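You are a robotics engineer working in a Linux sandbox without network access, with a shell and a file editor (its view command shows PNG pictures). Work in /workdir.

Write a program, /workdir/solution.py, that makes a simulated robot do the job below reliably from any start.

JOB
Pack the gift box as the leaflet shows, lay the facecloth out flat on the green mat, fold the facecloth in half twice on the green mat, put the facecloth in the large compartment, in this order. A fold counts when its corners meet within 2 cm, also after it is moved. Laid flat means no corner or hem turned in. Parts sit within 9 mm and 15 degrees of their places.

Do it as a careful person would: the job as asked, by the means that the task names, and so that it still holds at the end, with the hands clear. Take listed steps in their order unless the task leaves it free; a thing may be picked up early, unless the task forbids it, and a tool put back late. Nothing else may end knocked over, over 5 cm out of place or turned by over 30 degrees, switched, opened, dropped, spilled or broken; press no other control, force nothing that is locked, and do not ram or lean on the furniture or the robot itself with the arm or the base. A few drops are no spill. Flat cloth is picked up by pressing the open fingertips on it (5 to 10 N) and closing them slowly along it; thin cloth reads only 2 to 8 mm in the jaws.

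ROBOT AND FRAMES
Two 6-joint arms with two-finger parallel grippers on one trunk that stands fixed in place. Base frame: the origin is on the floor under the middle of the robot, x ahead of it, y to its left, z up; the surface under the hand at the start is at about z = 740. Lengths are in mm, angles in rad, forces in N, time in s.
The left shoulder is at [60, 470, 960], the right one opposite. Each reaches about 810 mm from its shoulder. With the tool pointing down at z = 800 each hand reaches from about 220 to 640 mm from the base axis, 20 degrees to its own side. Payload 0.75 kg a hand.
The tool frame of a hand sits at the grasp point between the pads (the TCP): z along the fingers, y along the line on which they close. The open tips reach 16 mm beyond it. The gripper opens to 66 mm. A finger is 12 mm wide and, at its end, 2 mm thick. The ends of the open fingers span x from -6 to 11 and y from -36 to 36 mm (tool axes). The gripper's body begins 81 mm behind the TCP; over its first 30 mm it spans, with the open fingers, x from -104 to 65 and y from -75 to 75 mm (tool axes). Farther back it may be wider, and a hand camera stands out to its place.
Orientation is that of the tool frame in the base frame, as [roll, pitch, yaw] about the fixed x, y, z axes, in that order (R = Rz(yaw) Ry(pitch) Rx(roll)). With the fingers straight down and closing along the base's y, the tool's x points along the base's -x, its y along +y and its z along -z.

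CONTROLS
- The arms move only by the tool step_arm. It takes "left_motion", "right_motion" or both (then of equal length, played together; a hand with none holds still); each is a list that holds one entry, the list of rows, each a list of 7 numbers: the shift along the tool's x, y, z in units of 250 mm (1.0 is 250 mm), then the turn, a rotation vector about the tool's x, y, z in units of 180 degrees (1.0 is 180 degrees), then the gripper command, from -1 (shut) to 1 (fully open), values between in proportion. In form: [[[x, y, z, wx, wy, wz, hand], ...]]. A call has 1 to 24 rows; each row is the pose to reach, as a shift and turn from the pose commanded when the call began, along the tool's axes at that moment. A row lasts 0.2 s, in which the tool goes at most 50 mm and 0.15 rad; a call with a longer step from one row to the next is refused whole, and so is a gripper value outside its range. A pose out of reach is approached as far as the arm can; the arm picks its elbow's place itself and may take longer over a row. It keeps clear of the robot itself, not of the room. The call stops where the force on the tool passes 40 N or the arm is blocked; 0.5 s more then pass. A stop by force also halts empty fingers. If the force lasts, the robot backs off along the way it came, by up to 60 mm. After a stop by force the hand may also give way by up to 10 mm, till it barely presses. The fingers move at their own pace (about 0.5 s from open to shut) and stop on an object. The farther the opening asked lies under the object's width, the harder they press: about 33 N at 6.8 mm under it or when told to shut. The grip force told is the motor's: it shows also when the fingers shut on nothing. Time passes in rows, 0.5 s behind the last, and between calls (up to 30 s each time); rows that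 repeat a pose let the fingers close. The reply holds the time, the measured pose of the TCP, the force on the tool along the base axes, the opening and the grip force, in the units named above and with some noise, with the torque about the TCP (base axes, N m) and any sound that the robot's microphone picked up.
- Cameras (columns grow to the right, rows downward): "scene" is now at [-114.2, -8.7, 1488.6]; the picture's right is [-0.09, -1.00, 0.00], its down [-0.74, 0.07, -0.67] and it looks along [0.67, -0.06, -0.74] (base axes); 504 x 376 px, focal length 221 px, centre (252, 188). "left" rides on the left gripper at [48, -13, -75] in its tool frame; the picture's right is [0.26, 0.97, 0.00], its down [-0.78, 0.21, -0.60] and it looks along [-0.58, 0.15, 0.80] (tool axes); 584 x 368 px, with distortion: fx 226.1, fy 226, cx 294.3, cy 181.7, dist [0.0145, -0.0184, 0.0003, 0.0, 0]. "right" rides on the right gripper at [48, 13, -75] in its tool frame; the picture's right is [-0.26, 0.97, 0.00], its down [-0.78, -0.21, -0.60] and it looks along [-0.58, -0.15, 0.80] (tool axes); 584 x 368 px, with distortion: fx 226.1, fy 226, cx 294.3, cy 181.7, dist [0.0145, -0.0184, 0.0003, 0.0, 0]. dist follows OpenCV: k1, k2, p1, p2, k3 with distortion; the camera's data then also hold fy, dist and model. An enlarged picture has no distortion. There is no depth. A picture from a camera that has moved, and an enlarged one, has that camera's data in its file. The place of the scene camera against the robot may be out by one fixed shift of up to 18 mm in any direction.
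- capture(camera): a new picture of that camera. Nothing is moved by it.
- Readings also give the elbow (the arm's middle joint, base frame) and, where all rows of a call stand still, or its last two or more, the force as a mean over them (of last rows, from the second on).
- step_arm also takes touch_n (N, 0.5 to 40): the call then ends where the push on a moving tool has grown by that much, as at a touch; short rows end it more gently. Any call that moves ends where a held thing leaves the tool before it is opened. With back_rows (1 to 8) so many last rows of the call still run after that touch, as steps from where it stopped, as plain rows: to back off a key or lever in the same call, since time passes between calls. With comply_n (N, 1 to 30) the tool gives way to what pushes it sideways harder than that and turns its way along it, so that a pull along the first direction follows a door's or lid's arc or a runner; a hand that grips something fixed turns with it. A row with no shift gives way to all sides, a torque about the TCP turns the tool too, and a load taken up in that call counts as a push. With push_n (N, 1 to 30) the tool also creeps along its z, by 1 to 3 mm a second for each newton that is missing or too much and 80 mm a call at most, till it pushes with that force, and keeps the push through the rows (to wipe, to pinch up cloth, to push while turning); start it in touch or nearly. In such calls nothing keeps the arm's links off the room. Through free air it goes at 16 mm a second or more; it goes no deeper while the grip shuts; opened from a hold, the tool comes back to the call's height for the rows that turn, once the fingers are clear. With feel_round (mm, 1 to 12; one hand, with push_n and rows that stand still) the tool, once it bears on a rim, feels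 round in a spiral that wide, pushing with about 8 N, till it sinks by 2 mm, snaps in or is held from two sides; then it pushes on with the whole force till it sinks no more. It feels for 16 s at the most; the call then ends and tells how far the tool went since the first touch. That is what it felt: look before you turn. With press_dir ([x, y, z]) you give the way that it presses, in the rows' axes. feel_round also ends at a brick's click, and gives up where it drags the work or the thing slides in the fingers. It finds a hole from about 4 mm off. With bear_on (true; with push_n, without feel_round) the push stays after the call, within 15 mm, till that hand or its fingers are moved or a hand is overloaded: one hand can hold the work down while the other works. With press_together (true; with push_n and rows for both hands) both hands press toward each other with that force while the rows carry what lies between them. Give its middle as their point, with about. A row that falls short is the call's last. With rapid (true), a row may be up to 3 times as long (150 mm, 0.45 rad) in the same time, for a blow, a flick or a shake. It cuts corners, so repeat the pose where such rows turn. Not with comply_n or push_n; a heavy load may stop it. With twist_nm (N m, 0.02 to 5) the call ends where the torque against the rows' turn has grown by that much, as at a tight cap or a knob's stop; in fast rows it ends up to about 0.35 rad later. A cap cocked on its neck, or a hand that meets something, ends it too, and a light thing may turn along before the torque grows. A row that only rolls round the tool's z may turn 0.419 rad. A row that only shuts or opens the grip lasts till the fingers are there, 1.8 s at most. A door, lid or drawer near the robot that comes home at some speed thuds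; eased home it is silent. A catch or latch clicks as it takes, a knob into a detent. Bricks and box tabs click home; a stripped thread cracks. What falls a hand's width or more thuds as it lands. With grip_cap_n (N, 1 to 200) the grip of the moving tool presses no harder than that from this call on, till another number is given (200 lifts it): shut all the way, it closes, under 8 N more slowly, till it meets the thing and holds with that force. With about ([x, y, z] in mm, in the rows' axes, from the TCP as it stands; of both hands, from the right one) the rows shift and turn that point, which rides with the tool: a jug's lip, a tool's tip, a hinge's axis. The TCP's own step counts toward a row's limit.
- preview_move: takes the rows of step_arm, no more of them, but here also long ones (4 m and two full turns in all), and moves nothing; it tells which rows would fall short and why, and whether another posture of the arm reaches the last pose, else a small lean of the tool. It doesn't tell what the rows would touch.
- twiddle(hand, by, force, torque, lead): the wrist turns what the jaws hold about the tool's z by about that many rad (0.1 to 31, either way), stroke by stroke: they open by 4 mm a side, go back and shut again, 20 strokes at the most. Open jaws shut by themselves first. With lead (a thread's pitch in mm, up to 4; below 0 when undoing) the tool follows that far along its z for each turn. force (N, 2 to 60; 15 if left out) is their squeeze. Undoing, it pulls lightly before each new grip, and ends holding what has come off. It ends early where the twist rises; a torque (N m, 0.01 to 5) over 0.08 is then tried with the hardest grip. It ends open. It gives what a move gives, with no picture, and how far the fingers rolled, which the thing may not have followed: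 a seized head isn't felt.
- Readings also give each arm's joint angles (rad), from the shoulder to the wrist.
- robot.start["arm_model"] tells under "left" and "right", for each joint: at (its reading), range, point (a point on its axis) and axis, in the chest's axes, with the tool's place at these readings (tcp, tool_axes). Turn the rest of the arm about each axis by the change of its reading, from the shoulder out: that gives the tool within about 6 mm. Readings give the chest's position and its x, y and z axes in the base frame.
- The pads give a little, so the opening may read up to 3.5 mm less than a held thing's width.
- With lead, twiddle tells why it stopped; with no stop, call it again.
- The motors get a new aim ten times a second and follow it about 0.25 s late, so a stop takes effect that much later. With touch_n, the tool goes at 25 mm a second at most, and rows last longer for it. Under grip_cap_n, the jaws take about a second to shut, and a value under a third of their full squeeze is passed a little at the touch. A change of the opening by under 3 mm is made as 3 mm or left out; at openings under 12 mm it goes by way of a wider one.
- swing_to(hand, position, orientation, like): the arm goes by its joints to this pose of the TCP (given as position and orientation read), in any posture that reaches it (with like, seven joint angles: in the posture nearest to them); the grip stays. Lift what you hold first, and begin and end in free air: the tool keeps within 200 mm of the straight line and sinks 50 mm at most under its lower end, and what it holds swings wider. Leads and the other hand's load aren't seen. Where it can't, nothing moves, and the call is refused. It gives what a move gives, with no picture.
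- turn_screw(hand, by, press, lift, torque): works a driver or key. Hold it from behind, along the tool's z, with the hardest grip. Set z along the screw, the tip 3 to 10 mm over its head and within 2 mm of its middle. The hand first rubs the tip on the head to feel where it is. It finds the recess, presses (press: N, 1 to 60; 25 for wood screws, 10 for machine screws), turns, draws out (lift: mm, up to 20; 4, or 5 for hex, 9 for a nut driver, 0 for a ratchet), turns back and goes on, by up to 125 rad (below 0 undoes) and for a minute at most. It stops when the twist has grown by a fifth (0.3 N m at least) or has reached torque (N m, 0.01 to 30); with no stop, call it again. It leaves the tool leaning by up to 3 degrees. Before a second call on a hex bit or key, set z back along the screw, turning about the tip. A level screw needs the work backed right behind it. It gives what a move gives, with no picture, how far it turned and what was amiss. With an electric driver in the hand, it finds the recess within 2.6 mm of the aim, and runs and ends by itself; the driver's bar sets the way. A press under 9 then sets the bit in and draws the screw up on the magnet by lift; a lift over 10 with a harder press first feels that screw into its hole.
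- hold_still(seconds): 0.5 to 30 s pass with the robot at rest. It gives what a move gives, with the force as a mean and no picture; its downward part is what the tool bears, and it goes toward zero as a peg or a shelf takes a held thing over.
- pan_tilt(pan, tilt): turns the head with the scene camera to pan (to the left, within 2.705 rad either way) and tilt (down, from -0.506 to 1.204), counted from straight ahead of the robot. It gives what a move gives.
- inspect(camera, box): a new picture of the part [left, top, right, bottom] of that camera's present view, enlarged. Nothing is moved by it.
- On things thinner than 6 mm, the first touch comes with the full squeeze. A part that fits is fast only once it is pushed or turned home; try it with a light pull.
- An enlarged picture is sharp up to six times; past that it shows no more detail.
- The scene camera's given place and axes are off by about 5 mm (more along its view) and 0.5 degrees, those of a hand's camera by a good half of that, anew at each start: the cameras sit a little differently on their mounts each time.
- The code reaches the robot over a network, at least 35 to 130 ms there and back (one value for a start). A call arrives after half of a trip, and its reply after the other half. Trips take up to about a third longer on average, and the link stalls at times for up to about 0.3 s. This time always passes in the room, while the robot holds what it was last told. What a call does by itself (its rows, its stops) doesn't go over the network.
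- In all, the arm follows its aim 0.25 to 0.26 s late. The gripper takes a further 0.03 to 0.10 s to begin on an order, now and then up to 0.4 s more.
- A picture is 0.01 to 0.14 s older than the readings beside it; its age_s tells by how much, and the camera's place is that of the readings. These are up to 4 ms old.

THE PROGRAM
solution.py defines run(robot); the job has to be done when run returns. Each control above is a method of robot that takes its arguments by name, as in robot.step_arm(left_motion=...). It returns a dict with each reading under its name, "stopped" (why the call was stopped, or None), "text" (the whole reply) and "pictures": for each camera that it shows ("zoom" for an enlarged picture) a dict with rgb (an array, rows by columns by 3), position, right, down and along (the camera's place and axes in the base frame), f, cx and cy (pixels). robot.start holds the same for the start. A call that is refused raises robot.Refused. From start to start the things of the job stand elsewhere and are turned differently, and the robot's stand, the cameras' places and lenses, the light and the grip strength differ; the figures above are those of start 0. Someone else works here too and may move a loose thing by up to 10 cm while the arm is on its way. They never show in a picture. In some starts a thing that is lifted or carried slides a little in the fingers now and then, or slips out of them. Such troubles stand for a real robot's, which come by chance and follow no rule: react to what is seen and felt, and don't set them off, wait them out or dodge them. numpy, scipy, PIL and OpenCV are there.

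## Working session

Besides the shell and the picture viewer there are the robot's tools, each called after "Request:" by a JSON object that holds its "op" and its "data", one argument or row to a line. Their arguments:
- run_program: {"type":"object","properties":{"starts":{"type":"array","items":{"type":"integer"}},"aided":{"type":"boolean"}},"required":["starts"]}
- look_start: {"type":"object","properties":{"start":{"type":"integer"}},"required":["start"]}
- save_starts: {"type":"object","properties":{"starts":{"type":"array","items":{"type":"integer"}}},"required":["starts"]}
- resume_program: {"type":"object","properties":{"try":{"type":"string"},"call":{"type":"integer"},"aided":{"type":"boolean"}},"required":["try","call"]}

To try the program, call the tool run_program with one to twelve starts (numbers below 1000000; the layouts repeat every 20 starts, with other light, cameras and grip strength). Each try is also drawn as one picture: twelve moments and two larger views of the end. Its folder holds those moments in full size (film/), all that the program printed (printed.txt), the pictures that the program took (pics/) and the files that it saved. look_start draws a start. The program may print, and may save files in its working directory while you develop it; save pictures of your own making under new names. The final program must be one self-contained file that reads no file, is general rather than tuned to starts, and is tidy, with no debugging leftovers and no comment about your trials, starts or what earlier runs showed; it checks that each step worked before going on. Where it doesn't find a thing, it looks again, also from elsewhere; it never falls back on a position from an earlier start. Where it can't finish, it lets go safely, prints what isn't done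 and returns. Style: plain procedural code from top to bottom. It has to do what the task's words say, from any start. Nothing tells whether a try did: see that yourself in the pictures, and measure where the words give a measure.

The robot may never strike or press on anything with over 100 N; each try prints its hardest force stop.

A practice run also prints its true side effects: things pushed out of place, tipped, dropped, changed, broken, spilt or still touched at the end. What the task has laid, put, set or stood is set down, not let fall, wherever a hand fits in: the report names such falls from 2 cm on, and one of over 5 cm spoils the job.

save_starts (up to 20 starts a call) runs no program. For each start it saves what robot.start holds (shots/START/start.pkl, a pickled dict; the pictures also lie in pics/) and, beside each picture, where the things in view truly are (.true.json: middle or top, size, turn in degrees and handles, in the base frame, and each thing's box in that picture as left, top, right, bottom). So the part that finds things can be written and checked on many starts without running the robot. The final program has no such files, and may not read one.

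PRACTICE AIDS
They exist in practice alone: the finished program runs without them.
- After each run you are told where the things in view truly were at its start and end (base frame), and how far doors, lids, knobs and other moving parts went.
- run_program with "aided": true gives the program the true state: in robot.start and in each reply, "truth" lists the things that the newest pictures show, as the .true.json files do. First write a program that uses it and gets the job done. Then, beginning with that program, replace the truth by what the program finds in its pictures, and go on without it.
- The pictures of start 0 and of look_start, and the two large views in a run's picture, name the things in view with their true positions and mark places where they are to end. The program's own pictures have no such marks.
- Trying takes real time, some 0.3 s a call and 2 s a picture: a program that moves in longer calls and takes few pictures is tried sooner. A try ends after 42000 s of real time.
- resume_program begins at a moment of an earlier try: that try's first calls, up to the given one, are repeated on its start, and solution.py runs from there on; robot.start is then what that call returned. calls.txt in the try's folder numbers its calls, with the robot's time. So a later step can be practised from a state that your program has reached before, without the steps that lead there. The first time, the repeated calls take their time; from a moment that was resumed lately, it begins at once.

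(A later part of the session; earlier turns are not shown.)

```bash
cd /workdir; cat dev/m0_core.py dev/m1_vision.py
```

```text
"""Pack the gift box, then flatten the facecloth, fold it twice and put it in the box.

Lengths are in mm, in a frame in which the table top lies at z = TABLE.  A hand pose is
[x, y, z, yaw, lean_x, lean_y] (degrees): the tool points down, is turned by yaw about the
vertical, and its fingers then lean toward (lean_x, lean_y).
"""
import itertools

import cv2
import numpy as np
from scipy import ndimage
from scipy.optimize import least_squares, linear_sum_assignment

TABLE = 740.0
TIP = 16.0                                  # the fingertips reach this far beyond the TCP
FINGER = [(16, (-6, 6), 2), (-20, (-9, 13), 17), (-50, (-13, 20), 34), (-68, (-14, 20), 40)]   # z, x span, thickness
ROW_SHIFT, ROW_TURN = 49.0, 0.145             # the most that one row may do
HANDS = ('left', 'right')
MIRROR = {'left': -1.0, 'right': 1.0}       # sense of the waist and roll joints
JOINTS = [0, 1, 3, 4, 5, 6]                 # the readings that belong to real joints
PARK = {'left': [250, 480, 1080, 0, 0, 0], 'right': [230, -600, 1080, 0, 0, 0]}
DOWN = np.diag([-1.0, 1.0, -1.0])
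UP = np.array([0.0, 0.0, 1.0])

S = {}                                      # the robot, and all that has been measured


# ---------------------------------------------------------------- geometry

def vec(*values):
    return np.array(values, float)


def norm(v):
    return float(np.linalg.norm(v))


def unit(v):
    v = np.asarray(v, float)
    return v / (np.linalg.norm(v, axis=-1, keepdims=True) + 1e-12)


def rot(rotation_vector):
    return cv2.Rodrigues(np.asarray(rotation_vector, float))[0]


def rotvec(matrix):
    return cv2.Rodrigues(np.ascontiguousarray(matrix[:3, :3]))[0].ravel()


def rot_y(angle):
    c, s = np.cos(angle), np.sin(angle)
    return np.array([[c, 0, s], [0, 1, 0], [-s, 0, c]])


def rot_z(angle):
    c, s = np.cos(angle), np.sin(angle)
    return np.array([[c, -s, 0], [s, c, 0], [0, 0, 1]])


def frame(rotation, position):
    matrix = np.eye(4)
    matrix[:3, :3], matrix[:3, 3] = rotation, position
    return matrix


def flat_frame(x, y, z, yaw):
    return frame(rot_z(np.radians(yaw)), (x, y, z))


def carry(matrix, points):
    return np.asarray(points, float) @ matrix[:3, :3].T + matrix[:3, 3]


def wrap(degrees, period=360.0):
    return (degrees + period / 2) % period - period / 2


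def bearing(v):
    return float(np.degrees(np.arctan2(v[1], v[0])))


def heading(degrees):
    return vec(np.cos(np.radians(degrees)), np.sin(np.radians(degrees)), 0)


def pose_at(point, yaw=0.0, lean=0.0, toward=None):
    """A hand pose whose fingers lean toward the bearing `toward` (the yaw, if not given)."""
    return np.r_[point, yaw, lean * heading(yaw if toward is None else toward)[:2]]


def shifted(pose, shift):
    return np.r_[pose[:3] + np.asarray(shift, float), pose[3:]]


def pose_frame(pose):
    lean = rot(np.radians([pose[5], -pose[4], 0]))
    return frame(lean @ rot_z(np.radians(pose[3])) @ DOWN, pose[:3])


def frame_pose(hand, matrix):
    """The hand pose of a tool frame, with the yaw on the branch that the wrist can turn to."""
    fingers = matrix[:3, 2]
    lean = np.degrees(np.arccos(np.clip(-fingers[2], -1, 1))) * unit(fingers[:2])
    yaw = bearing(-(rot(np.radians([lean[1], -lean[0], 0])).T @ matrix[:3, 0]))
    outward = bearing(matrix[:3, 3] - S['shoulder'][hand])
    return np.r_[matrix[:3, 3], outward + wrap(yaw - outward), lean]


# ---------------------------------------------------------------- the arms

def model_tool(hand, q):
    """The tool frame that the robot itself reckons from the joint angles q."""
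    upper, bend, fore, palm = S['links']
    waist = rot_z(MIRROR[hand] * q[0])
    forearm = waist @ rot_y(q[1] + q[2])
    tool = forearm @ rot_z(MIRROR[hand] * q[3]) @ rot_y(q[4]) @ rot_z(MIRROR[hand] * q[5])
    wrist = S['shoulder'][hand] + upper * (waist @ rot_y(q[1] + bend))[:, 2] + fore * forearm[:, 2]
    return frame(tool, wrist + palm * tool[:, 2])


def model_joints(hand, tool):
    """The inverse of model_tool, or None where the arm is too short."""
    upper, bend, fore, palm = S['links']
    wrist = tool[:3, 3] - palm * tool[:3, 2] - S['shoulder'][hand]
    span = norm(wrist)
    if span > upper + fore - 0.5:
        return None
    waist = np.arctan2(wrist[1], wrist[0])
    lift = np.arccos(wrist[2] / span) - np.arccos((upper ** 2 + span ** 2 - fore ** 2) / (2 * upper * span))
    elbow = np.arccos((span ** 2 - upper ** 2 - fore ** 2) / (2 * upper * fore))
    rest = (rot_z(waist) @ rot_y(lift + elbow)).T @ tool[:3, :3]
    roll, spin = np.arctan2(rest[1, 2], rest[0, 2]), np.arctan2(rest[2, 1], -rest[2, 0])
    side = MIRROR[hand]
    return vec(side * waist, lift - bend, elbow + bend, side * roll, np.arccos(np.clip(rest[2, 2], -1, 1)), side * spin)


def true_tool(hand, q, errors=None):
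    """Where the tool truly is, given the arm's calibrated joint offsets and mounting."""
    errors = S['errors'][hand] if errors is None else errors
    return arm_mount(hand, errors) @ model_tool(hand, q + errors[:6])


def arm_mount(hand, errors):
    lean = rot([errors[9], errors[10], 0])
    return frame(lean, S['shoulder'][hand] - lean @ S['shoulder'][hand] + errors[6:9])


def joints_for(hand, pose):
    """The joint readings at which the tool truly stands at this pose, or None."""
    errors = S['errors'][hand]
    q = model_joints(hand, np.linalg.inv(arm_mount(hand, errors)) @ pose_frame(pose))
    return None if q is None else q - errors[:6]


def reachable(hand, pose):
    """Whether the pose keeps the arm short of full stretch, of its joint limits and of a straight wrist."""
    q = joints_for(hand, pose)
    if q is None or abs(pose[3] - bearing(pose[:3] - S['shoulder'][hand])) > 175:
        return False
    low, high = S['limits'][hand]
    return bool(np.all(q > low + 0.1) and np.all(q < high - 0.06) and q[2] > 0.5 and q[4] > 0.2)


def read_tool(hand):
    roll, pitch, yaw = S['reply'][hand + '_orientation']
    return frame(rot_z(yaw) @ rot_y(pitch) @ rot([roll, 0, 0]), S['reply'][hand + '_position'])


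def read_joints(hand):
    q = model_joints(hand, read_tool(hand))
    return np.array(S['reply'][hand + '_joint angles'])[JOINTS] if q is None else q


def tool_now(hand):
    return true_tool(hand, read_joints(hand))


def opening(hand):
    return S['reply'][hand + '_grip_width']


def joint_lead(hand, q):
    """How far the command must run ahead of each soft joint to make up for sag and friction."""
    upper, bend, fore, palm = S['links']
    elbow_arm = (fore * np.sin(q[1] + q[2]) + palm / 2 * np.sin(q[1] + q[2] + q[4])) / 1000
    shoulder_arm = elbow_arm + upper * np.sin(q[1] + bend) / 1000
    sag = vec(0, 2 - 44 * shoulder_arm, -36 * elbow_arm, 0, 0, 0)
    friction = vec(4.5, 1 + 25 * shoulder_arm, 10, 3.5, 3.5, 5.5)
    return (sag + friction * S['sliding'][hand]) / 1000 + S['trim'][hand]


def start_robot(robot):
    model = robot.start['arm_model']
    points, at = np.array(model['left']['point']), model['left']['at']
    upper = points[3] - points[1]
    S.update(robot=robot, reply=robot.start, scene_error=np.zeros(6))
    S['links'] = (norm(upper), np.arccos(upper[2] / norm(upper)) - at[1],
                  norm(points[5] - points[3]), norm(model['left']['tcp'] - points[5]))
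    for key in ('shoulder', 'limits', 'errors', 'trim', 'sliding', 'command', 'unsure', 'aim', 'width', 'camera', 'whole', 'mat_tint'):
        S[key] = {}
    for hand in HANDS:
        S['shoulder'][hand] = np.add(model[hand]['point'][1], robot.start['chest position'])
        S['limits'][hand] = np.array(model[hand]['range'])[JOINTS].T
        S['errors'][hand], S['trim'][hand], S['sliding'][hand] = np.zeros(17), np.zeros(6), np.zeros(6)
        S['command'][hand], S['unsure'][hand], S['width'][hand] = read_tool(hand), True, 66.0
        S['aim'][hand] = frame_pose(hand, tool_now(hand))
        S['camera'][hand] = np.linalg.inv(read_tool(hand)) @ told_camera(robot.start['pictures'][hand])


def pin_command(hand):
    """Rows are relative to the commanded pose, which a stop leaves in doubt: command it outright."""
    q = read_joints(hand)
    S['trim'][hand] = np.zeros(6)
    tool = model_tool(hand, q + joint_lead(hand, q))
    angles = [np.arctan2(tool[2, 1], tool[2, 2]), -np.arcsin(tool[2, 0]), np.arctan2(tool[1, 0], tool[0, 0])]
    try:
        S['reply'] = S['robot'].swing_to(hand=hand, position=tool[:3, 3].tolist(), orientation=np.array(angles).tolist(),
                                         like=S['reply'][hand + '_joint angles'])
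    except S['robot'].Refused:
        return
    S['command'][hand], S['unsure'][hand] = tool, bool(S['reply']['stopped'])


def command_frames(hand, poses):
    """The tool frames to command so that the arm truly passes through these poses."""
    frames, last = [S['command'][hand]], read_joints(hand)
    for pose in poses:
        while (q := joints_for(hand, pose)) is None:
            pose = shifted(pose, 3 * unit(S['shoulder'][hand] - pose[:3]))
        S['sliding'][hand] = np.clip(S['sliding'][hand] + (q - last) / 0.001, -1, 1)
        step = np.linalg.inv(frames[-1]) @ model_tool(hand, q + joint_lead(hand, q))
        share = 1 / max(1, norm(step[:3, 3]) / ROW_SHIFT, norm(rotvec(step)) / ROW_TURN)
        frames.append(frames[-1] @ frame(rot(share * rotvec(step)), share * step[:3, 3]))
        last = q
    return frames[1:]


def play(paths, widths, **options):
    """One step_arm call through a pose and an opening per row.  True if nothing stopped it."""
    frames = {hand: command_frames(hand, poses) for hand, poses in paths.items()}
    for hand in paths:
        steps = [np.linalg.inv(S['command'][hand]) @ tool for tool in frames[hand]]
        options[hand + '_motion'] = [[[*(step[:3, 3] / 250).tolist(), *(rotvec(step) / np.pi).tolist(), float(width / 33 - 1)]
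                                      for step, width in zip(steps, widths[hand])]]
    S['reply'] = S['robot'].step_arm(**options)
    stopped = S['reply']['stopped']
    for hand in paths:
        astray = norm(read_tool(hand)[:3, 3] - frames[hand][-1][:3, 3]) > 60
        S['command'][hand], S['aim'][hand], S['width'][hand] = frames[hand][-1], paths[hand][-1], widths[hand][-1]
        if stopped or astray or 'push_n' in options:
            S['command'][hand], S['aim'][hand] = read_tool(hand), frame_pose(hand, tool_now(hand))
            S['unsure'][hand] = True
    return not stopped


def move(routes, widths=None, step=30.0, turn=6.0, rest=0, **options):
    """Take the hands together along straight legs through their waypoints (one or a list each).

    `step` and `turn` are the most that a row may do; `widths` are the openings to reach meanwhile.
    """
    routes = {hand: np.atleast_2d(np.array(route, float)) for hand, route in routes.items()}
    for hand in routes:
        if S['unsure'][hand] and S['aim'][hand][2] > TABLE + 190:
            pin_command(hand)
    paths = {hand: [S['aim'][hand]] for hand in routes}
    for leg in range(max(map(len, routes.values()))):
        spans = {hand: route[min(leg, len(route) - 1)] - paths[hand][-1] for hand, route in routes.items()}
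        rows = int(np.ceil(max(max(norm(d[:3]) / step, norm(d[3:]) / turn, 0.5) for d in spans.values())))
        for hand, span in spans.items():
            paths[hand] += [paths[hand][-1] + span * (row + 1) / rows for row in range(rows)]
    jaws = {hand: np.linspace(S['width'][hand], (widths or {}).get(hand, S['width'][hand]), len(path)) for hand, path in paths.items()}
    paths = {hand: path[1:] + path[-1:] * rest for hand, path in paths.items()}
    jaws = {hand: [*jaw[1:], *[jaw[-1]] * rest] for hand, jaw in jaws.items()}
    total = len(next(iter(paths.values())))
    for rows in np.array_split(np.arange(total), int(np.ceil(total / 24))):
        part = slice(rows[0], rows[-1] + 1)
        if not play({h: paths[h][part] for h in paths}, {h: jaws[h][part] for h in paths}, **options):
            return False
    return True


def go(hand, route, width=None, **options):
    return move({hand: route}, None if width is None else {hand: width}, **options)


def settle(*hands, within=1.0, tries=3):
    """Correct hands in free air until they stand within so many mm of their aims."""
    for attempt in range(tries + 1):
        late = []
        for hand in hands:
            gap = np.linalg.inv(tool_now(hand)) @ pose_frame(S['aim'][hand])
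            S['trim'][hand] += np.clip(joints_for(hand, S['aim'][hand]) - read_joints(hand), -0.03, 0.03) * abs(S['sliding'][hand])
            if max(norm(gap[:3, 3]), 80 * norm(rotvec(gap))) > within:
                late.append(hand)
        if not late or attempt == tries:
            return
        move({hand: S['aim'][hand] for hand in hands})


def set_jaws(widths, rows=1, **options):
    """Open or shut hands where they stand, over so many rows."""
    paths = {hand: [S['aim'][hand]] * (rows + 1) for hand in widths}
    return play(paths, {hand: [*np.linspace(S['width'][hand], width, rows + 1)[1:], width] for hand, width in widths.items()}, **options)


def park(*hands):
    """Raise the hands, then take them out of the head camera's view of the table."""
    routes = {}
    for hand in hands:
        raised = S['aim'][hand].copy()
        while raised[2] < TABLE + 230 and reachable(hand, shifted(raised, 10 * UP)):
            raised[2] += 10
        routes[hand] = [raised, PARK[hand]]
    move(routes)


# ---------------------------------------------------------------- pictures

def told_camera(picture):
    u, _, vt = np.linalg.svd(np.stack([picture['right'], picture['down'], picture['along']], axis=1))
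    return frame(u @ vt, picture['position'])


def camera_frame(view, errors=None):
    """Where the camera of a view truly was, given the calibrated errors of the head or of its arm."""
    name = view['name']
    if name == 'scene':
        errors = S['scene_error'] if errors is None else errors
        return frame(rot(errors[3:]) @ view['told'][:3, :3], view['told'][:3, 3] + errors[:3])
    errors = S['errors'][name] if errors is None else errors
    return true_tool(name, view['joints'], errors) @ frame(rot(errors[14:]), errors[11:14]) @ S['camera'][name]


def make_view(name, picture):
    view = dict(name=name, rgb=picture['rgb'], told=told_camera(picture), dist=picture.get('dist'),
                focal=vec(picture['f'], picture.get('fy', picture['f'])), centre=vec(picture['cx'], picture['cy']) - 0.5)
    if name != 'scene':
        view['joints'] = model_joints(name, view['told'] @ np.linalg.inv(S['camera'][name]))
        view['width'] = opening(name)
    view['frame'] = camera_frame(view)
    return view


def look(name):
    S['whole'][name] = make_view(name, S['robot'].capture(camera=name)['pictures'][name])
    return S['whole'][name]


def look_at(points, margin=20.0, name='scene'):
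    """An enlarged picture of these points and their surroundings."""
    whole = dict(S['whole'][name])
    if name != 'scene':
        whole['joints'] = read_joints(name)
    whole['frame'] = camera_frame(whole)
    points = np.atleast_2d(points)
    pixels = project(whole, points)
    pad = margin * whole['focal'][0] / norm(points.mean(0) - whole['frame'][:3, 3])
    size = vec(*whole['rgb'].shape[1::-1])
    box = [*np.clip(pixels.min(0) - pad, 0, size - 30), *np.clip(pixels.max(0) + pad, 30, size)]
    return make_view(name, S['robot'].inspect(camera=name, box=[int(round(edge)) for edge in box])['pictures']['zoom'])


def project(view, points, camera=None):
    """Pixel coordinates of points; those behind the camera land far outside the picture."""
    camera = view['frame'] if camera is None else camera
    local = (np.asarray(points, float) - camera[:3, 3]) @ camera[:3, :3]
    flat = local[..., :2] / np.maximum(local[..., 2:], 1e-3)
    if view['dist'] is not None:
        k1, k2, p1, p2, k3 = view['dist']
        x, y = np.clip(flat[..., 0], -3, 3), np.clip(flat[..., 1], -3, 3)
        r2 = np.minimum(x * x + y * y, 2.8)
        gain = 1 + r2 * (k1 + r2 * (k2 + r2 * k3))
        flat = np.stack([x * gain + 2 * p1 * x * y + p2 * (r2 + 2 * x * x), y * gain + 2 * p2 * x * y + p1 * (r2 + 2 * y * y)], -1)
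    return np.clip(flat * view['focal'] + view['centre'], -5000, 5000)


def sight_lines(view, pixels):
    """Unit directions from the camera through these pixels."""
    flat = (np.asarray(pixels, float) - view['centre']) / view['focal']
    if view['dist'] is not None:
        flat = cv2.undistortPoints(flat.reshape(-1, 1, 2), np.eye(3), np.array(view['dist'], float)).reshape(flat.shape)
    return unit(np.concatenate([flat, np.ones_like(flat[..., :1])], -1) @ view['frame'][:3, :3].T)


def on_level(view, pixels, z):
    """Where the sight lines through these pixels meet the level z."""
    eye, lines = view['frame'][:3, 3], sight_lines(view, pixels)
    return eye + lines * (z - eye[2]) / lines[..., 2:]


def sample(image, pixels):
    """The image at fractional pixels of any array shape; zero outside it."""
    flat = np.asarray(pixels, np.float32).reshape(-1, 2)
    padded = np.zeros((-(-len(flat) // 1024) * 1024, 2), np.float32)
    padded[:len(flat)] = flat
    values = cv2.remap(np.asarray(image, np.float32), padded.reshape(-1, 1024, 2), None, cv2.INTER_LINEAR)
    return values.reshape(len(padded), -1)[:len(flat)].reshape(np.shape(pixels)[:-1] + image.shape[2:])


def in_picture(view, pixels, border=2):
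    return np.all((pixels > border) & (pixels < vec(*view['rgb'].shape[1::-1]) - 1 - border), axis=-1)


def level_grid(x_range, y_range, z, pitch):
    """Points of a level grid, indexed [x, y]."""
    x, y = np.meshgrid(np.arange(*x_range, pitch), np.arange(*y_range, pitch), indexing='ij')
    return np.stack([x, y, np.full_like(x, z, dtype=float)], -1)


def blur(image, sigma):
    return cv2.GaussianBlur(np.asarray(image, np.float32), (0, 0), sigma)


def along_segments(segments, pitch):
    """Points along the segments, short of their ends, with the direction at each."""
    points, directions = [], []
    for a, b in np.array(segments, float):
        count = max(2, int(norm(b - a) / pitch))
        points += [a + (b - a) * (k + 0.5) / count for k in range(count)]
        directions += [unit(b - a)] * count
    return np.array(points), np.array(directions)


def cross_sections(view, image, points, directions, offsets):
    """The image across the model's edges: pixels, normals and one profile per point."""
    pixels = project(view, points)
    along = unit(project(view, points + directions) - pixels)
    normals = along[:, ::-1] * (-1, 1)
    across = pixels[:, None] + normals[:, None] * offsets[:, None]
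    return pixels, normals, sum(sample(image, across + k * along[:, None]) for k in (-1.5, 0, 1.5)) / 3


def peaks(response, offsets, weights=1.0):
    """Offset and height of the best inner maximum in each row of the response."""
    inner = (response[:, 1:-1] >= response[:, :-2]) & (response[:, 1:-1] > response[:, 2:])
    best = ((response * weights)[:, 1:-1] * inner).argmax(1) + 1
    rows = np.arange(len(best))
    before, top, after = (response[rows, best + k] for k in (-1, 0, 1))
    fraction = np.clip(0.5 * (before - after) / np.minimum(before - 2 * top + after, -1e-9), -1, 1)
    return offsets[best] + fraction * (offsets[1] - offsets[0]), top * inner[rows, best - 1]


def finger_points(width):
    """Corner points of the two fingers in the tool frame, at this opening."""
    shape = vec(*[(x, y + width / 2, z) for z, xs, thick in FINGER for x in xs for y in (0, thick)])
    return shape, shape * (1, -1, 1)


def hull_mask(view, points, grow=0, camera=None):
    mask = np.zeros(view['rgb'].shape[:2], np.uint8)
    outline = cv2.convexHull(np.round(project(view, points, camera) * 8).astype(np.int32))
    cv2.fillConvexPoly(mask, outline, 1, shift=3)
    if grow:
        cv2.polylines(mask, [outline], True, 1, 2 * grow, shift=3)
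    return mask > 0


def clear_of_fingers(view, margin=10):
    """The pixels that a hand camera's own fingers leave free."""
    clear = np.ones(view['rgb'].shape[:2], bool)
    if view['name'] != 'scene':
        for finger in finger_points(view['width']):
            clear &= ~hull_mask(view, finger, margin, camera_mount(view['name']))
    return clear


def log_colour(view, sigma=0.7):
    return np.log(blur(view['rgb'], sigma) + 8)


def greenness(view, sigma=0.7):
    """log(green / red): high on the mat, near zero on wood and cloth, low on the red box."""
    colour = log_colour(view, sigma)
    return colour[..., 1] - colour[..., 0]


def search_places(scorings, centre, reach, yaws, pitch=4.0):
    """Try a model at every place around `centre`; returns scores [yaw, x, y] and the places.

    A scoring is (view, image, model points, weights): the image is summed over the points.
    """
    count = int(reach / pitch)
    scores = np.zeros((len(yaws), 2 * count + 1, 2 * count + 1), np.float32)
    for view, image, points, weights in scorings:
        pad = int(np.hypot(points[:, 0], points[:, 1]).max() / pitch) + 2
        half = (count + pad + 0.5) * pitch
        for z in np.unique(points[:, 2]):
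            grid = level_grid(*[(c - half + pitch / 2, c + half) for c in centre[:2]], z, pitch)
            layer, chosen = sample(image, project(view, grid)), points[:, 2] == z
            for k, yaw in enumerate(yaws):
                cells = np.round(points[chosen] @ rot_z(np.radians(yaw)).T / pitch).astype(int) + pad
                for (i, j, _), weight in zip(cells, weights[chosen]):
                    scores[k] += weight * layer[i:i + 2 * count + 1, j:j + 2 * count + 1]
    offsets = np.arange(-count, count + 1) * pitch
    return scores, (np.asarray(yaws, float), centre[0] + offsets, centre[1] + offsets)


def best_place(scores, axes):
    k, i, j = np.unravel_index(scores.argmax(), scores.shape)
    return vec(axes[1][i], axes[2][j], axes[0][k]), float(scores[k, i, j])


def camera_mount(hand):
    errors = S['errors'][hand]
    return frame(rot(errors[14:]), errors[11:14]) @ S['camera'][hand]


def camera_pose(hand, eye, target, yaw, dip=17.0):
    """The hand pose that puts its camera at `eye`, with the target `dip` degrees off the fingers' line toward their gap."""
    mount, turn = camera_mount(hand)[:3, 3], rot_z(np.radians(yaw)) @ DOWN
    gaze, wanted = turn @ unit(vec(-np.tan(np.radians(dip)), -mount[1] / 91, 1)), unit(target - eye)
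    turn = rot(unit(np.cross(gaze, wanted)) * np.arccos(np.clip(gaze @ wanted, -1, 1))) @ turn
    return frame_pose(hand, frame(turn, eye - turn @ mount))


def free_margin(hand, pose, points):
    """By how many pixels the points would keep off the picture's edge and the open fingers."""
    view = dict(S['whole'][hand], width=66.0)
    if 'room' not in S['whole'][hand]:
        S['whole'][hand]['room'] = ndimage.distance_transform_edt(np.pad(clear_of_fingers(view, 4), 1))[1:-1, 1:-1]
    return float(sample(S['whole'][hand]['room'], project(view, points, pose_frame(pose) @ camera_mount(hand))).min())
```

```bash
cd /workdir; cat dev/m2_calib.py dev/m5_clothsee.py
```

```text
# ---------------------------------------------------------------- mat, box and calibration

MAT_HALF, MAT_TOP = 175.0, TABLE + 4
BOX_LONG, BOX_WIDE, BOX_TOP, BOX_FLOOR, WALL = 167.5, 103.5, TABLE + 40, TABLE + 3, 3.0
DIVIDER_TOP, DIVIDER_X = TABLE + 36, (30.5, 99.5)
ARM_DOUBT = np.r_[np.radians([1.2, 0.6, 0.6, 3, 3, 3]), 5, 5, 3, np.radians([0.3, 0.3]), 2, 2, 2, np.radians([0.3] * 3)]
SCENE_DOUBT = np.r_[10, 10, 10, np.radians([0.5] * 3)]


def rectangle(half_x, half_y, z):
    """The sides of a level rectangle, anticlockwise."""
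    corners = [(half_x, -half_y, z), (half_x, half_y, z), (-half_x, half_y, z), (-half_x, -half_y, z)]
    return list(zip(corners, corners[1:] + corners[:1]))


def place_frame(place):
    """The frame of a thing that lies flat at [x, y, yaw]; its z stays that of the room."""
    return flat_frame(place[0], place[1], 0, place[2])


def find_mat(view):
    """Rough place of the mat: a green square with no green round it."""
    inside, outside = (along_segments(rectangle(MAT_HALF + d, MAT_HALF + d, MAT_TOP), 25)[0] for d in (-8, 8))
    green = np.clip((greenness(view, 1.0) - 0.25) * 5, -1, 1)
    weights = np.r_[np.ones(len(inside)), -np.ones(len(outside))] / (2 * len(inside))
    return best_place(*search_places([(view, green, np.r_[inside, outside], weights)], (450, 130), 260, np.arange(-24, 25, 1.5)))


def find_box(view, near=(450, -170), reach=260):
    """Rough place of the box: red walls round a floor that is not red."""
    walls = np.concatenate([along_segments(rectangle(BOX_LONG - 2, BOX_WIDE - 2, z), 20)[0] for z in (TABLE + 12, TABLE + 32)])
    floor = level_grid((-100, 20), (-50, 51), BOX_FLOOR, 25).reshape(-1, 3)
    red = np.clip((-greenness(view, 1.0) - 0.35) * 3, 0, 1)
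    weights = np.r_[np.full(len(walls), 1 / len(walls)), np.full(len(floor), -1 / len(floor))]
    return best_place(*search_places([(view, red, np.r_[walls, floor], weights)], near, reach, np.arange(-30, 31, 1.5)))


def landmark_edges(name, eye):
    """Edges of the mat or box as (kind, points, directions) in its frame, as seen from `eye` in that frame.

    A step edge has the green of the mat, or the red of the box, on its left as seen from the eye.
    """
    if name == 'mat':
        lines = [pair for g in range(-150, 151, 50)
                 for pair in (((g, -150, MAT_TOP), (g, 150, MAT_TOP)), ((-150, g, MAT_TOP), (150, g, MAT_TOP)))]
        return [('grid', *along_segments(lines, 10)), ('green', *along_segments(rectangle(MAT_HALF, MAT_HALF, MAT_TOP), 10))]
    outer, inner = (BOX_LONG, BOX_WIDE), (BOX_LONG - WALL, BOX_WIDE - WALL)
    steps = []
    for k, (a, b) in enumerate(rectangle(*outer, BOX_TOP)):
        from_outside = np.cross(np.subtract(b, a), eye - a)[2] < 0
        steps.append(rectangle(*inner, BOX_TOP)[k][::-1] if from_outside else (a, b))
    side = BOX_WIDE - WALL - 3
    dividers = [((x, -side, DIVIDER_TOP), (x, side, DIVIDER_TOP)) for x in DIVIDER_X]
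    dividers += [((DIVIDER_X[0] + 4, y, DIVIDER_TOP), (DIVIDER_X[1] - 4, y, DIVIDER_TOP)) for y in (-50.75, 0, 50.75)]
    dividers += [((DIVIDER_X[1] + 4, y, DIVIDER_TOP), (BOX_LONG - 8, y, DIVIDER_TOP)) for y in (-33.8, 33.8)]
    return [('red', *along_segments(steps, 8)), ('divider', *along_segments(dividers, 8))]


def match_landmark(view, name, place, search):
    """Look `search` pixels to either side of the landmark's edges: (points, pixels, normals) of those found."""
    matrix = place_frame(place)
    if 'colour' not in view:
        view['colour'], view['clear'] = np.dstack([blur(view['rgb'][..., 1], 0.7), greenness(view)]), clear_of_fingers(view)
    offsets = np.arange(-search - 4, search + 4.1, 0.5)
    inner, found = offsets[8:-8], []
    for kind, points, directions in landmark_edges(name, carry(np.linalg.inv(matrix), view['frame'][:3, 3])):
        pixels, normals, profile = cross_sections(view, view['colour'], carry(matrix, points), directions @ matrix[:3, :3].T, offsets)
        level, tint = np.log(profile[..., 0] + 8), profile[..., 1]
        left, right = tint[:, 1:-15], tint[:, 15:-1]
        if kind in ('grid', 'divider'):
            response = level[:, 8:-8] - np.maximum(level[:, 1:-15], level[:, 15:-1])
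            if kind == 'grid':
                response *= np.minimum(left, right) > 0.2
            shape = profile[:, 8:-8, 0] * (response > 0.03)
        else:
            sense = 1 if kind == 'green' else -1
            response = sense * (left - right) * (sense * left > 0.3) * (sense * right < 0.45) / 5
            shape = abs(profile[:, 10:-6, 0] - profile[:, 6:-10, 0]) * (response > 0.05)
        offset, height = peaks(shape * np.maximum(response, 0) ** 0.25, inner)
        pixels = pixels + normals * offset[:, None]
        good = (height > 0) & in_picture(view, pixels, 6) & (sample(view['clear'], pixels) > 0.9)
        if kind in ('grid', 'divider') and search > 9:
            good[:] = False
        found.append((points[good], pixels[good], normals[good]))
    return [np.concatenate(parts) for parts in zip(*found)]


def edge_gaps(view, camera, place, match):
    points, pixels, normals = match
    return np.sum((project(view, carry(place_frame(place), points), camera) - pixels) * normals, axis=1)


def robust_fit(gaps, start, doubt, scale, centre=None, rounds=4):
    """Gauss-Newton fit with Cauchy weights on the gaps and a normal prior on the parameters."""
    x = np.array(start, float)
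    centre = x.copy() if centre is None else centre
    for _ in range(rounds):
        base = gaps(x)
        slopes = np.stack([(gaps(x + 1e-3 * doubt[k] * np.eye(len(x))[k]) - base) / 1e-3 for k in range(len(x))], axis=1)
        weights = 1 / (scale ** 2 + base ** 2)
        x = x - doubt * np.linalg.solve(slopes.T * weights @ slopes + np.eye(len(x)), slopes.T @ (weights * base) + (x - centre) / doubt)
    return x


def align_view(view, names, spread):
    """Match a view with the landmarks from a rough camera pose; keeps the matches in the view."""
    told = view['frame']
    pivot = (told @ np.linalg.inv(S['camera'][view['name']]))[:3, 3] if view['name'] != 'scene' else told[:3, 3]

    def moved(x):
        return frame(rot(x[3:]), pivot - rot(x[3:]) @ pivot + x[:3]) @ told

    x = np.zeros(6)
    for search in [s for s in (45, 32, 22, 14, 9, 6, 4, 3) if s <= spread]:
        view['matches'] = {name: match_landmark(view, name, S[name], search) for name in names}
        x = robust_fit(lambda x: np.concatenate([edge_gaps(view, moved(x), S[name], m) for name, m in view['matches'].items()]),
                       x, np.r_[[4.0] * 3, [0.03] * 3], search / 3, np.zeros(6), 3)
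        view['frame'] = moved(x)
    gaps = np.concatenate([edge_gaps(view, view['frame'], S[name], m) for name, m in view['matches'].items()])
    return int(np.sum(abs(gaps) < 1)), len(gaps)


def adjust(views):
    """Fit both arms, the head camera, the mat and the box to the matches of all views at once."""
    def unpack(x):
        return dict(left=x[:17], right=x[17:34], scene=x[34:40], mat=x[40:43], box=x[43:46])

    def gaps(x):
        values, result = unpack(x), []
        for view in views:
            camera = camera_frame(view, values[view['name']])
            result += [edge_gaps(view, camera, values[name], match) for name, match in view['matches'].items()]
        return np.concatenate(result)

    start = np.r_[S['errors']['left'], S['errors']['right'], S['scene_error'], S['mat'], S['box']]
    doubt = np.r_[ARM_DOUBT, ARM_DOUBT, SCENE_DOUBT, [100.0] * 6]
    for scale in (6.0, 1.0):
        start = robust_fit(gaps, start, doubt, scale, np.r_[np.zeros(40), start[40:]], 3)
    values = unpack(start)
    S.update(errors={hand: values[hand] for hand in HANDS}, scene_error=values['scene'], mat=values['mat'], box=values['box'])
    for view in views:
        view['frame'] = camera_frame(view)
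    return float(np.median(abs(gaps(start))))


def on_mat(x, y, z=MAT_TOP):
    return carry(place_frame(S['mat']), (x, y, z))


def in_box(x, y, z=BOX_FLOOR):
    return carry(place_frame(S['box']), (x, y, z))


def mat_corners(beyond=0.0, z=MAT_TOP):
    return np.array([on_mat(x * (MAT_HALF + beyond), y * (MAT_HALF + beyond), z) for x in (-1, 1) for y in (-1, 1)])


def look_at_box():
    return look_at([in_box(x, y, z) for x in (-BOX_LONG, BOX_LONG) for y in (-BOX_WIDE, BOX_WIDE) for z in (TABLE, BOX_TOP)], 35)


def within_reach(hand, pose):
    """The pose, drawn toward the shoulder as far as needed for the arm to reach it."""
    pose = np.array(pose, float)
    for _ in range(40):
        if reachable(hand, pose):
            break
        pose[:2] += 10 * unit(S['shoulder'][hand][:2] - pose[:2])
    return pose


def calibrate():
    """Find the mat and the box, then fit the errors of both arms and all cameras to pictures of them."""
    for hand in HANDS:
        pin_command(hand)
    park(*HANDS)
    for pan, tilt in ((-0.1, 0.8), (0.15, 0.9), (-0.3, 0.9)):
        S['reply'] = S['robot'].pan_tilt(pan=pan, tilt=tilt)
        S['mat'], score = find_mat(look('scene'))
        if score > 0.4:
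            break
    else:
        raise RuntimeError('the green mat was not found')
    S['box'] = vec(S['mat'][0], S['mat'][1] - 310, 0)
    views = [look_at(mat_corners(), 35)]
    align_view(views[0], ['mat'], 22)
    adjust(views)
    S['box'], score = find_box(look_at([(200, -450, TABLE), (700, 100, TABLE), (200, 100, TABLE), (700, -450, TABLE)]))
    if score < 0.25:
        raise RuntimeError('the gift box was not found')
    views.append(look_at_box())
    align_view(views[1], ['box'], 14)
    adjust(views)
    stations = {
        'left': [pose_at(on_mat(-120, 0, TABLE + 240), 0), pose_at(on_mat(-170, -90, TABLE + 140), 25),
                 pose_at(on_mat(-190, 90, TABLE + 110), -10, 20, 70), pose_at(on_mat(-60, 140, TABLE + 130), -90),
                 pose_at(on_mat(70, 130, TABLE + 140), -150), pose_at(on_mat(30, -40, TABLE + 170), -45, 25),
                 pose_at(on_mat(-150, 30, TABLE + 380), -20, 10)],
        'right': [pose_at(on_mat(-150, -190, TABLE + 230), 55, 10), pose_at(on_mat(-160, -110, TABLE + 140), 25, 25, 60),
                  pose_at(on_mat(-90, -170, TABLE + 130), 115, 20, 60), pose_at(in_box(10, 0, TABLE + 160), 10, 10),
                  pose_at(in_box(-40, 50, TABLE + 190), -70), pose_at(in_box(-190, -30, TABLE + 190), 15),
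                  pose_at(in_box(-30, -190, TABLE + 230), 90)]}
    for hand in HANDS:
        taken = 0
        for station in stations[hand]:
            station = within_reach(hand, station)
            go(hand, [shifted(S['aim'][hand], max(0, station[2] - S['aim'][hand][2]) * UP), station] if taken else station)
            view = look(hand)
            names = ['mat'] if hand == 'left' or taken == 0 else ['mat', 'box']
            close, found = align_view(view, names, (45, 22, 14, 9)[min(taken, 3)])
            if close > max(50, 0.6 * found):
                views.append(view)
                adjust(views)
                taken += 1
                S['aim'][hand] = frame_pose(hand, tool_now(hand))
        if taken < 4:
            raise RuntimeError(f'the {hand} hand could not be calibrated')
        park(hand)
    for view in views:
        align_view(view, list(view['matches']), 4)
    for name in ('scene', *HANDS):
        tints = np.concatenate([np.diff(log_colour(view), axis=2)[hull_mask(view, mat_corners(-10)) & view['clear']]
                                for view in views if view['name'] == name])
        S['mat_tint'][name] = np.median(tints[tints[:, 0] > np.percentile(tints[:, 0], 40)], axis=0)
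    return adjust(views)


# ---------------------------------------------------------------- seeing the cloth

SIDE = 278.0                                # of the facecloth
PITCH = 1.5                                 # of a top view


def disc(radius):
    size = 2 * int(round(radius)) + 1
    return cv2.getStructuringElement(cv2.MORPH_ELLIPSE, (size, size))


def morph(mask, operation, radius):
    return cv2.morphologyEx(mask.astype(np.uint8), operation, disc(radius)) > 0


def largest_part(mask):
    labels, count = ndimage.label(mask)
    return labels == np.argmax(np.bincount(labels.ravel(), minlength=2)[1:]) + 1


def tint(view, sigma=0.8):
    """log(green / red) and log(blue / green), counted from what this camera makes of the mat."""
    return np.diff(log_colour(view, sigma), axis=2) - S['mat_tint'][view['name']]


def cloth_mask(view, region):
    """The facecloth's pixels, yellow with white stripes, within the outline of the points `region`."""
    scale = view['focal'][0] / norm(np.mean(region, axis=0) - view['frame'][:3, 3])
    green, blue = np.moveaxis(tint(view), 2, 0)
    allowed = hull_mask(view, region) & clear_of_fingers(view) & (green < -0.27) & (green > -0.95)
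    yellow = morph(allowed & (blue < -0.36), cv2.MORPH_OPEN, 1.5 * scale)
    yellow &= largest_part(morph(yellow, cv2.MORPH_CLOSE, 11 * scale))
    if not yellow.any():
        return yellow
    bright = view['rgb'][..., 1] > 0.8 * np.median(view['rgb'][..., 1][yellow])
    white = morph(allowed & bright & (blue > -0.01), cv2.MORPH_OPEN, 2 * scale) & morph(yellow, cv2.MORPH_DILATE, 14 * scale)
    between = allowed & morph(yellow | white, cv2.MORPH_CLOSE, 11 * scale)
    return ndimage.binary_fill_holes(largest_part(morph(yellow | white | between, cv2.MORPH_CLOSE, 2 * scale)))


def grain(view):
    """The fine texture of a picture, at an even contrast."""
    level = np.log(view['rgb'][..., :2].mean(axis=2) + 8)
    detail = blur(level, 0.6) - blur(level, 2.2)
    return detail / np.sqrt(blur(detail ** 2, 2.5) + 2e-5) * clear_of_fingers(view)


def relief(views, mask, origin, normal, depths):
    """The places of the first view's masked pixels, by matching the views on planes `depths` along `normal`."""
    low, high = np.maximum([columns.min() - 8, rows.min() - 8], 0), np.array([columns.max(), rows.max()]) + 9
    crop = np.s_[low[1]:high[1], low[0]:high[0]]
    grains = [grain(view) for view in views]
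    own, inside, eye = grains[0][crop], mask[crop].astype(np.float32), views[0]['frame'][:3, 3]
    frame_corners = vec((0, 0), (1, 0), (1, 1), (0, 1)) * (high - low)
    lines, scores = sight_lines(views[0], frame_corners + low), []
    for depth in depths:
        on_plane = eye + lines * (((origin - eye) @ normal + depth) / (lines @ normal))[:, None]
        agree = energy = 0
        for view, other in zip(views[1:], grains[1:]):
            warp = cv2.getPerspectiveTransform(np.float32(frame_corners), np.float32(project(view, on_plane)))
            other = cv2.warpPerspective(other, warp, own.shape[::-1], flags=cv2.INTER_LINEAR | cv2.WARP_INVERSE_MAP)
            agree, energy = agree + own * other, energy + (own ** 2 * (other != 0) + other ** 2) / 2
        scores.append(sum(share * blur(agree * inside, sigma) / (blur(energy * inside, sigma) + 0.05) for sigma, share in ((2.5, 0.6), (7, 0.4))))
    depth, score = np.zeros((2, *own.shape), np.float32)
    depth[mask[crop]], score[mask[crop]] = peaks(np.array(scores)[:, mask[crop]].T, depths)
    sure = score > 0.4
    sure &= abs(depth - ndimage.median_filter(nearest_values(depth, sure), 15)) < 6
    patches = ndimage.label(sure & (ndimage.morphological_gradient(nearest_values(depth, sure), 3) < 8))[0]
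    sure = (patches > 0) & (np.bincount(patches.ravel())[patches] > 120)
    depth = cv2.medianBlur(nearest_values(depth, sure), 5)[mask[crop]]
    lines = sight_lines(views[0], np.c_[columns, rows])
    return eye + lines * (((origin - eye) @ normal + depth) / (lines @ normal))[:, None]


def nearest_values(image, known):
    """The image with every unknown pixel taken from the nearest known one."""
    return image[tuple(ndimage.distance_transform_edt(~known, return_distances=False, return_indices=True))]


def top_view(points, floor):
    """The cloth from straight above: heights over `floor` on a grid, and its outline (anticlockwise, every mm)."""
    origin = points[:, :2].min(axis=0) - 30
    cells = np.round((points[:, :2] - origin) / PITCH).astype(int)
    height = np.full(cells.max(axis=0) + 21, -99, np.float32)
    np.maximum.at(height, tuple(cells.T), points[:, 2] - floor)
    seen = height > -99
    mask = ndimage.binary_fill_holes(largest_part(morph(morph(seen, cv2.MORPH_CLOSE, 2), cv2.MORPH_OPEN, 1)))
    rim = max(cv2.findContours(mask.astype(np.uint8), cv2.RETR_EXTERNAL, cv2.CHAIN_APPROX_NONE)[0], key=len)[:, 0, ::-1]
    rim = ndimage.gaussian_filter1d(origin + PITCH * rim, 1.2, axis=0, mode='wrap')
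    length = np.r_[0, np.cumsum(np.linalg.norm(np.diff(rim, axis=0), axis=1))]
    outline = np.stack([np.interp(np.arange(length[-1]), length, rim[:, k]) for k in (0, 1)], axis=1)
    return dict(origin=origin, mask=mask, height=nearest_values(height, seen) * mask, outline=outline, floor=floor,
                area=mask.sum() * PITCH ** 2, middle=np.r_[origin + PITCH * np.argwhere(mask).mean(axis=0), floor])


def top_values(cloth, key, points):
    return sample(cloth[key], ((np.asarray(points)[..., :2] - cloth['origin']) / PITCH)[..., ::-1])


def fit_line(points):
    """Middle, direction (from the first point toward the last) and scatter of a run of points."""
    middle = points.mean(axis=0)
    _, spread, axes = np.linalg.svd(points - middle, full_matrices=False)
    return middle, axes[0] * np.sign(axes[0] @ (points[-1] - points[0])), spread[-1] / np.sqrt(len(points))


def crossing(a, u, b, v):
    return a + u * np.linalg.lstsq(np.c_[u, -v], b - a, rcond=None)[0][0]


def outline_corners(cloth):
    """The outline's convex corners, each with a `doubt` that is low for a true corner lying single and flat."""
    outline, found = cloth['outline'], []
    back, ahead = (unit(np.roll(outline, k, axis=0) - outline) for k in (24, -24))
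    bend = np.degrees(np.arctan2(ahead[:, 0] * back[:, 1] - ahead[:, 1] * back[:, 0], np.sum(ahead * back, axis=1))) % 360
    for k in np.nonzero((bend == ndimage.minimum_filter1d(bend, 31, mode='wrap')) & (bend < 135))[0]:
        (a, u, rough_a), (b, v, rough_b) = (fit_line(outline[(k + sense * np.arange(6, 42)) % len(outline)]) for sense in (1, -1))
        tip, inward = crossing(a, u, b, v), np.r_[unit(u + v), 0]
        blunt, angle = norm(tip - outline[k]), np.degrees(np.arccos(np.clip(u @ v, -1, 1)))
        tip = np.r_[tip if blunt < 6 else outline[k], cloth['floor']]
        heights = top_values(cloth, 'height', [tip[:2] + s * u + t * v for s in range(6, 40, 4) for t in range(6, 46 - s, 4)])
        doubt = abs(angle - 90) / 12 + max(0, blunt - 3) / 3 + (rough_a + rough_b) / 1.5 + max(0, np.percentile(heights, 80) - 7) / 4
        found.append(dict(tip=tip, inward=inward, angle=angle, height=float(np.median(heights)), doubt=doubt))
    return sorted(found, key=lambda corner: corner['doubt'])


def table_region():
    """The space in which the cloth may lie: the mat, the table to its left, and a little more."""
    return np.array([on_mat(x, y, z) for x in (-215, 260) for y in (-215, 330) for z in (TABLE, TABLE + 70)])


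def rough_outline(region):
    """Points round the cloth as the head camera sees it, taken to lie on the mat."""
    view = look_at(region, 0)
    mask = cloth_mask(view, region)
    if mask.sum() < 300:
        raise RuntimeError('the facecloth was not found')
    rim = cv2.findContours(mask.astype(np.uint8), cv2.RETR_EXTERNAL, cv2.CHAIN_APPROX_NONE)[0][0][::6, 0]
    return on_level(view, rim, MAT_TOP + 6)


def survey_poses(hand, points):
    """Three hand poses, as near and as steep as may be, from which all these points are seen."""
    target = (points.min(axis=0) + points.max(axis=0)) / 2
    out = unit((target - S['shoulder'][hand]) * (1, 1, 0))
    side, options = np.cross(UP, out), []
    for reach, slant, turn, dip in itertools.product((280, 340, 400, 460, 520, 580), (5, 15, 25, 33), (0, -30, 30, -60, 60), (13, 17, 21, 25)):
        eye = target + reach * (np.cos(np.radians(slant)) * UP - np.sin(np.radians(slant)) * out)
        eyes = [eye + reach * (a * side - b * out) for a, b in ((0.14, 0.05), (0, 0), (-0.1, 0.11))]
        pose = camera_pose(hand, eye, target, bearing(out) + turn, dip)
        if reachable(hand, pose):
            cost = reach + 5 * slant + abs(turn) / 2 + 30 * max(0, 12 - free_margin(hand, pose, points))
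            options.append((cost, eyes, bearing(out) + turn, dip))
    for _, eyes, yaw, dip in sorted(options, key=lambda option: option[0]):
        poses = [camera_pose(hand, eye, target, yaw, dip) for eye in eyes]
        if all(reachable(hand, pose) for pose in poses):
            return poses
    raise RuntimeError('the facecloth lies out of reach')


def survey_cloth(hand='left'):
    """Look at the lying cloth from three places and return its top view."""
    rough, views = rough_outline(table_region()), []
    for pose in survey_poses(hand, rough):
        go(hand, pose, 66, step=40, turn=7.5, rest=2)
        views.append(look_at(rough, 60, hand))
        told = views[-1]['frame']
        close, found = align_view(views[-1], ['mat'], 4)
        if close < max(40, 0.7 * found):
            views[-1]['frame'] = told
    views = views[1:] + views[:1]
    mask = cloth_mask(views[0], np.r_[table_region()])
    cloth = top_view(relief(views, mask, on_mat(0, 0), UP, np.arange(-9, 100, 1.5)), MAT_TOP)
    cloth['corners'] = outline_corners(cloth)
    return cloth
```

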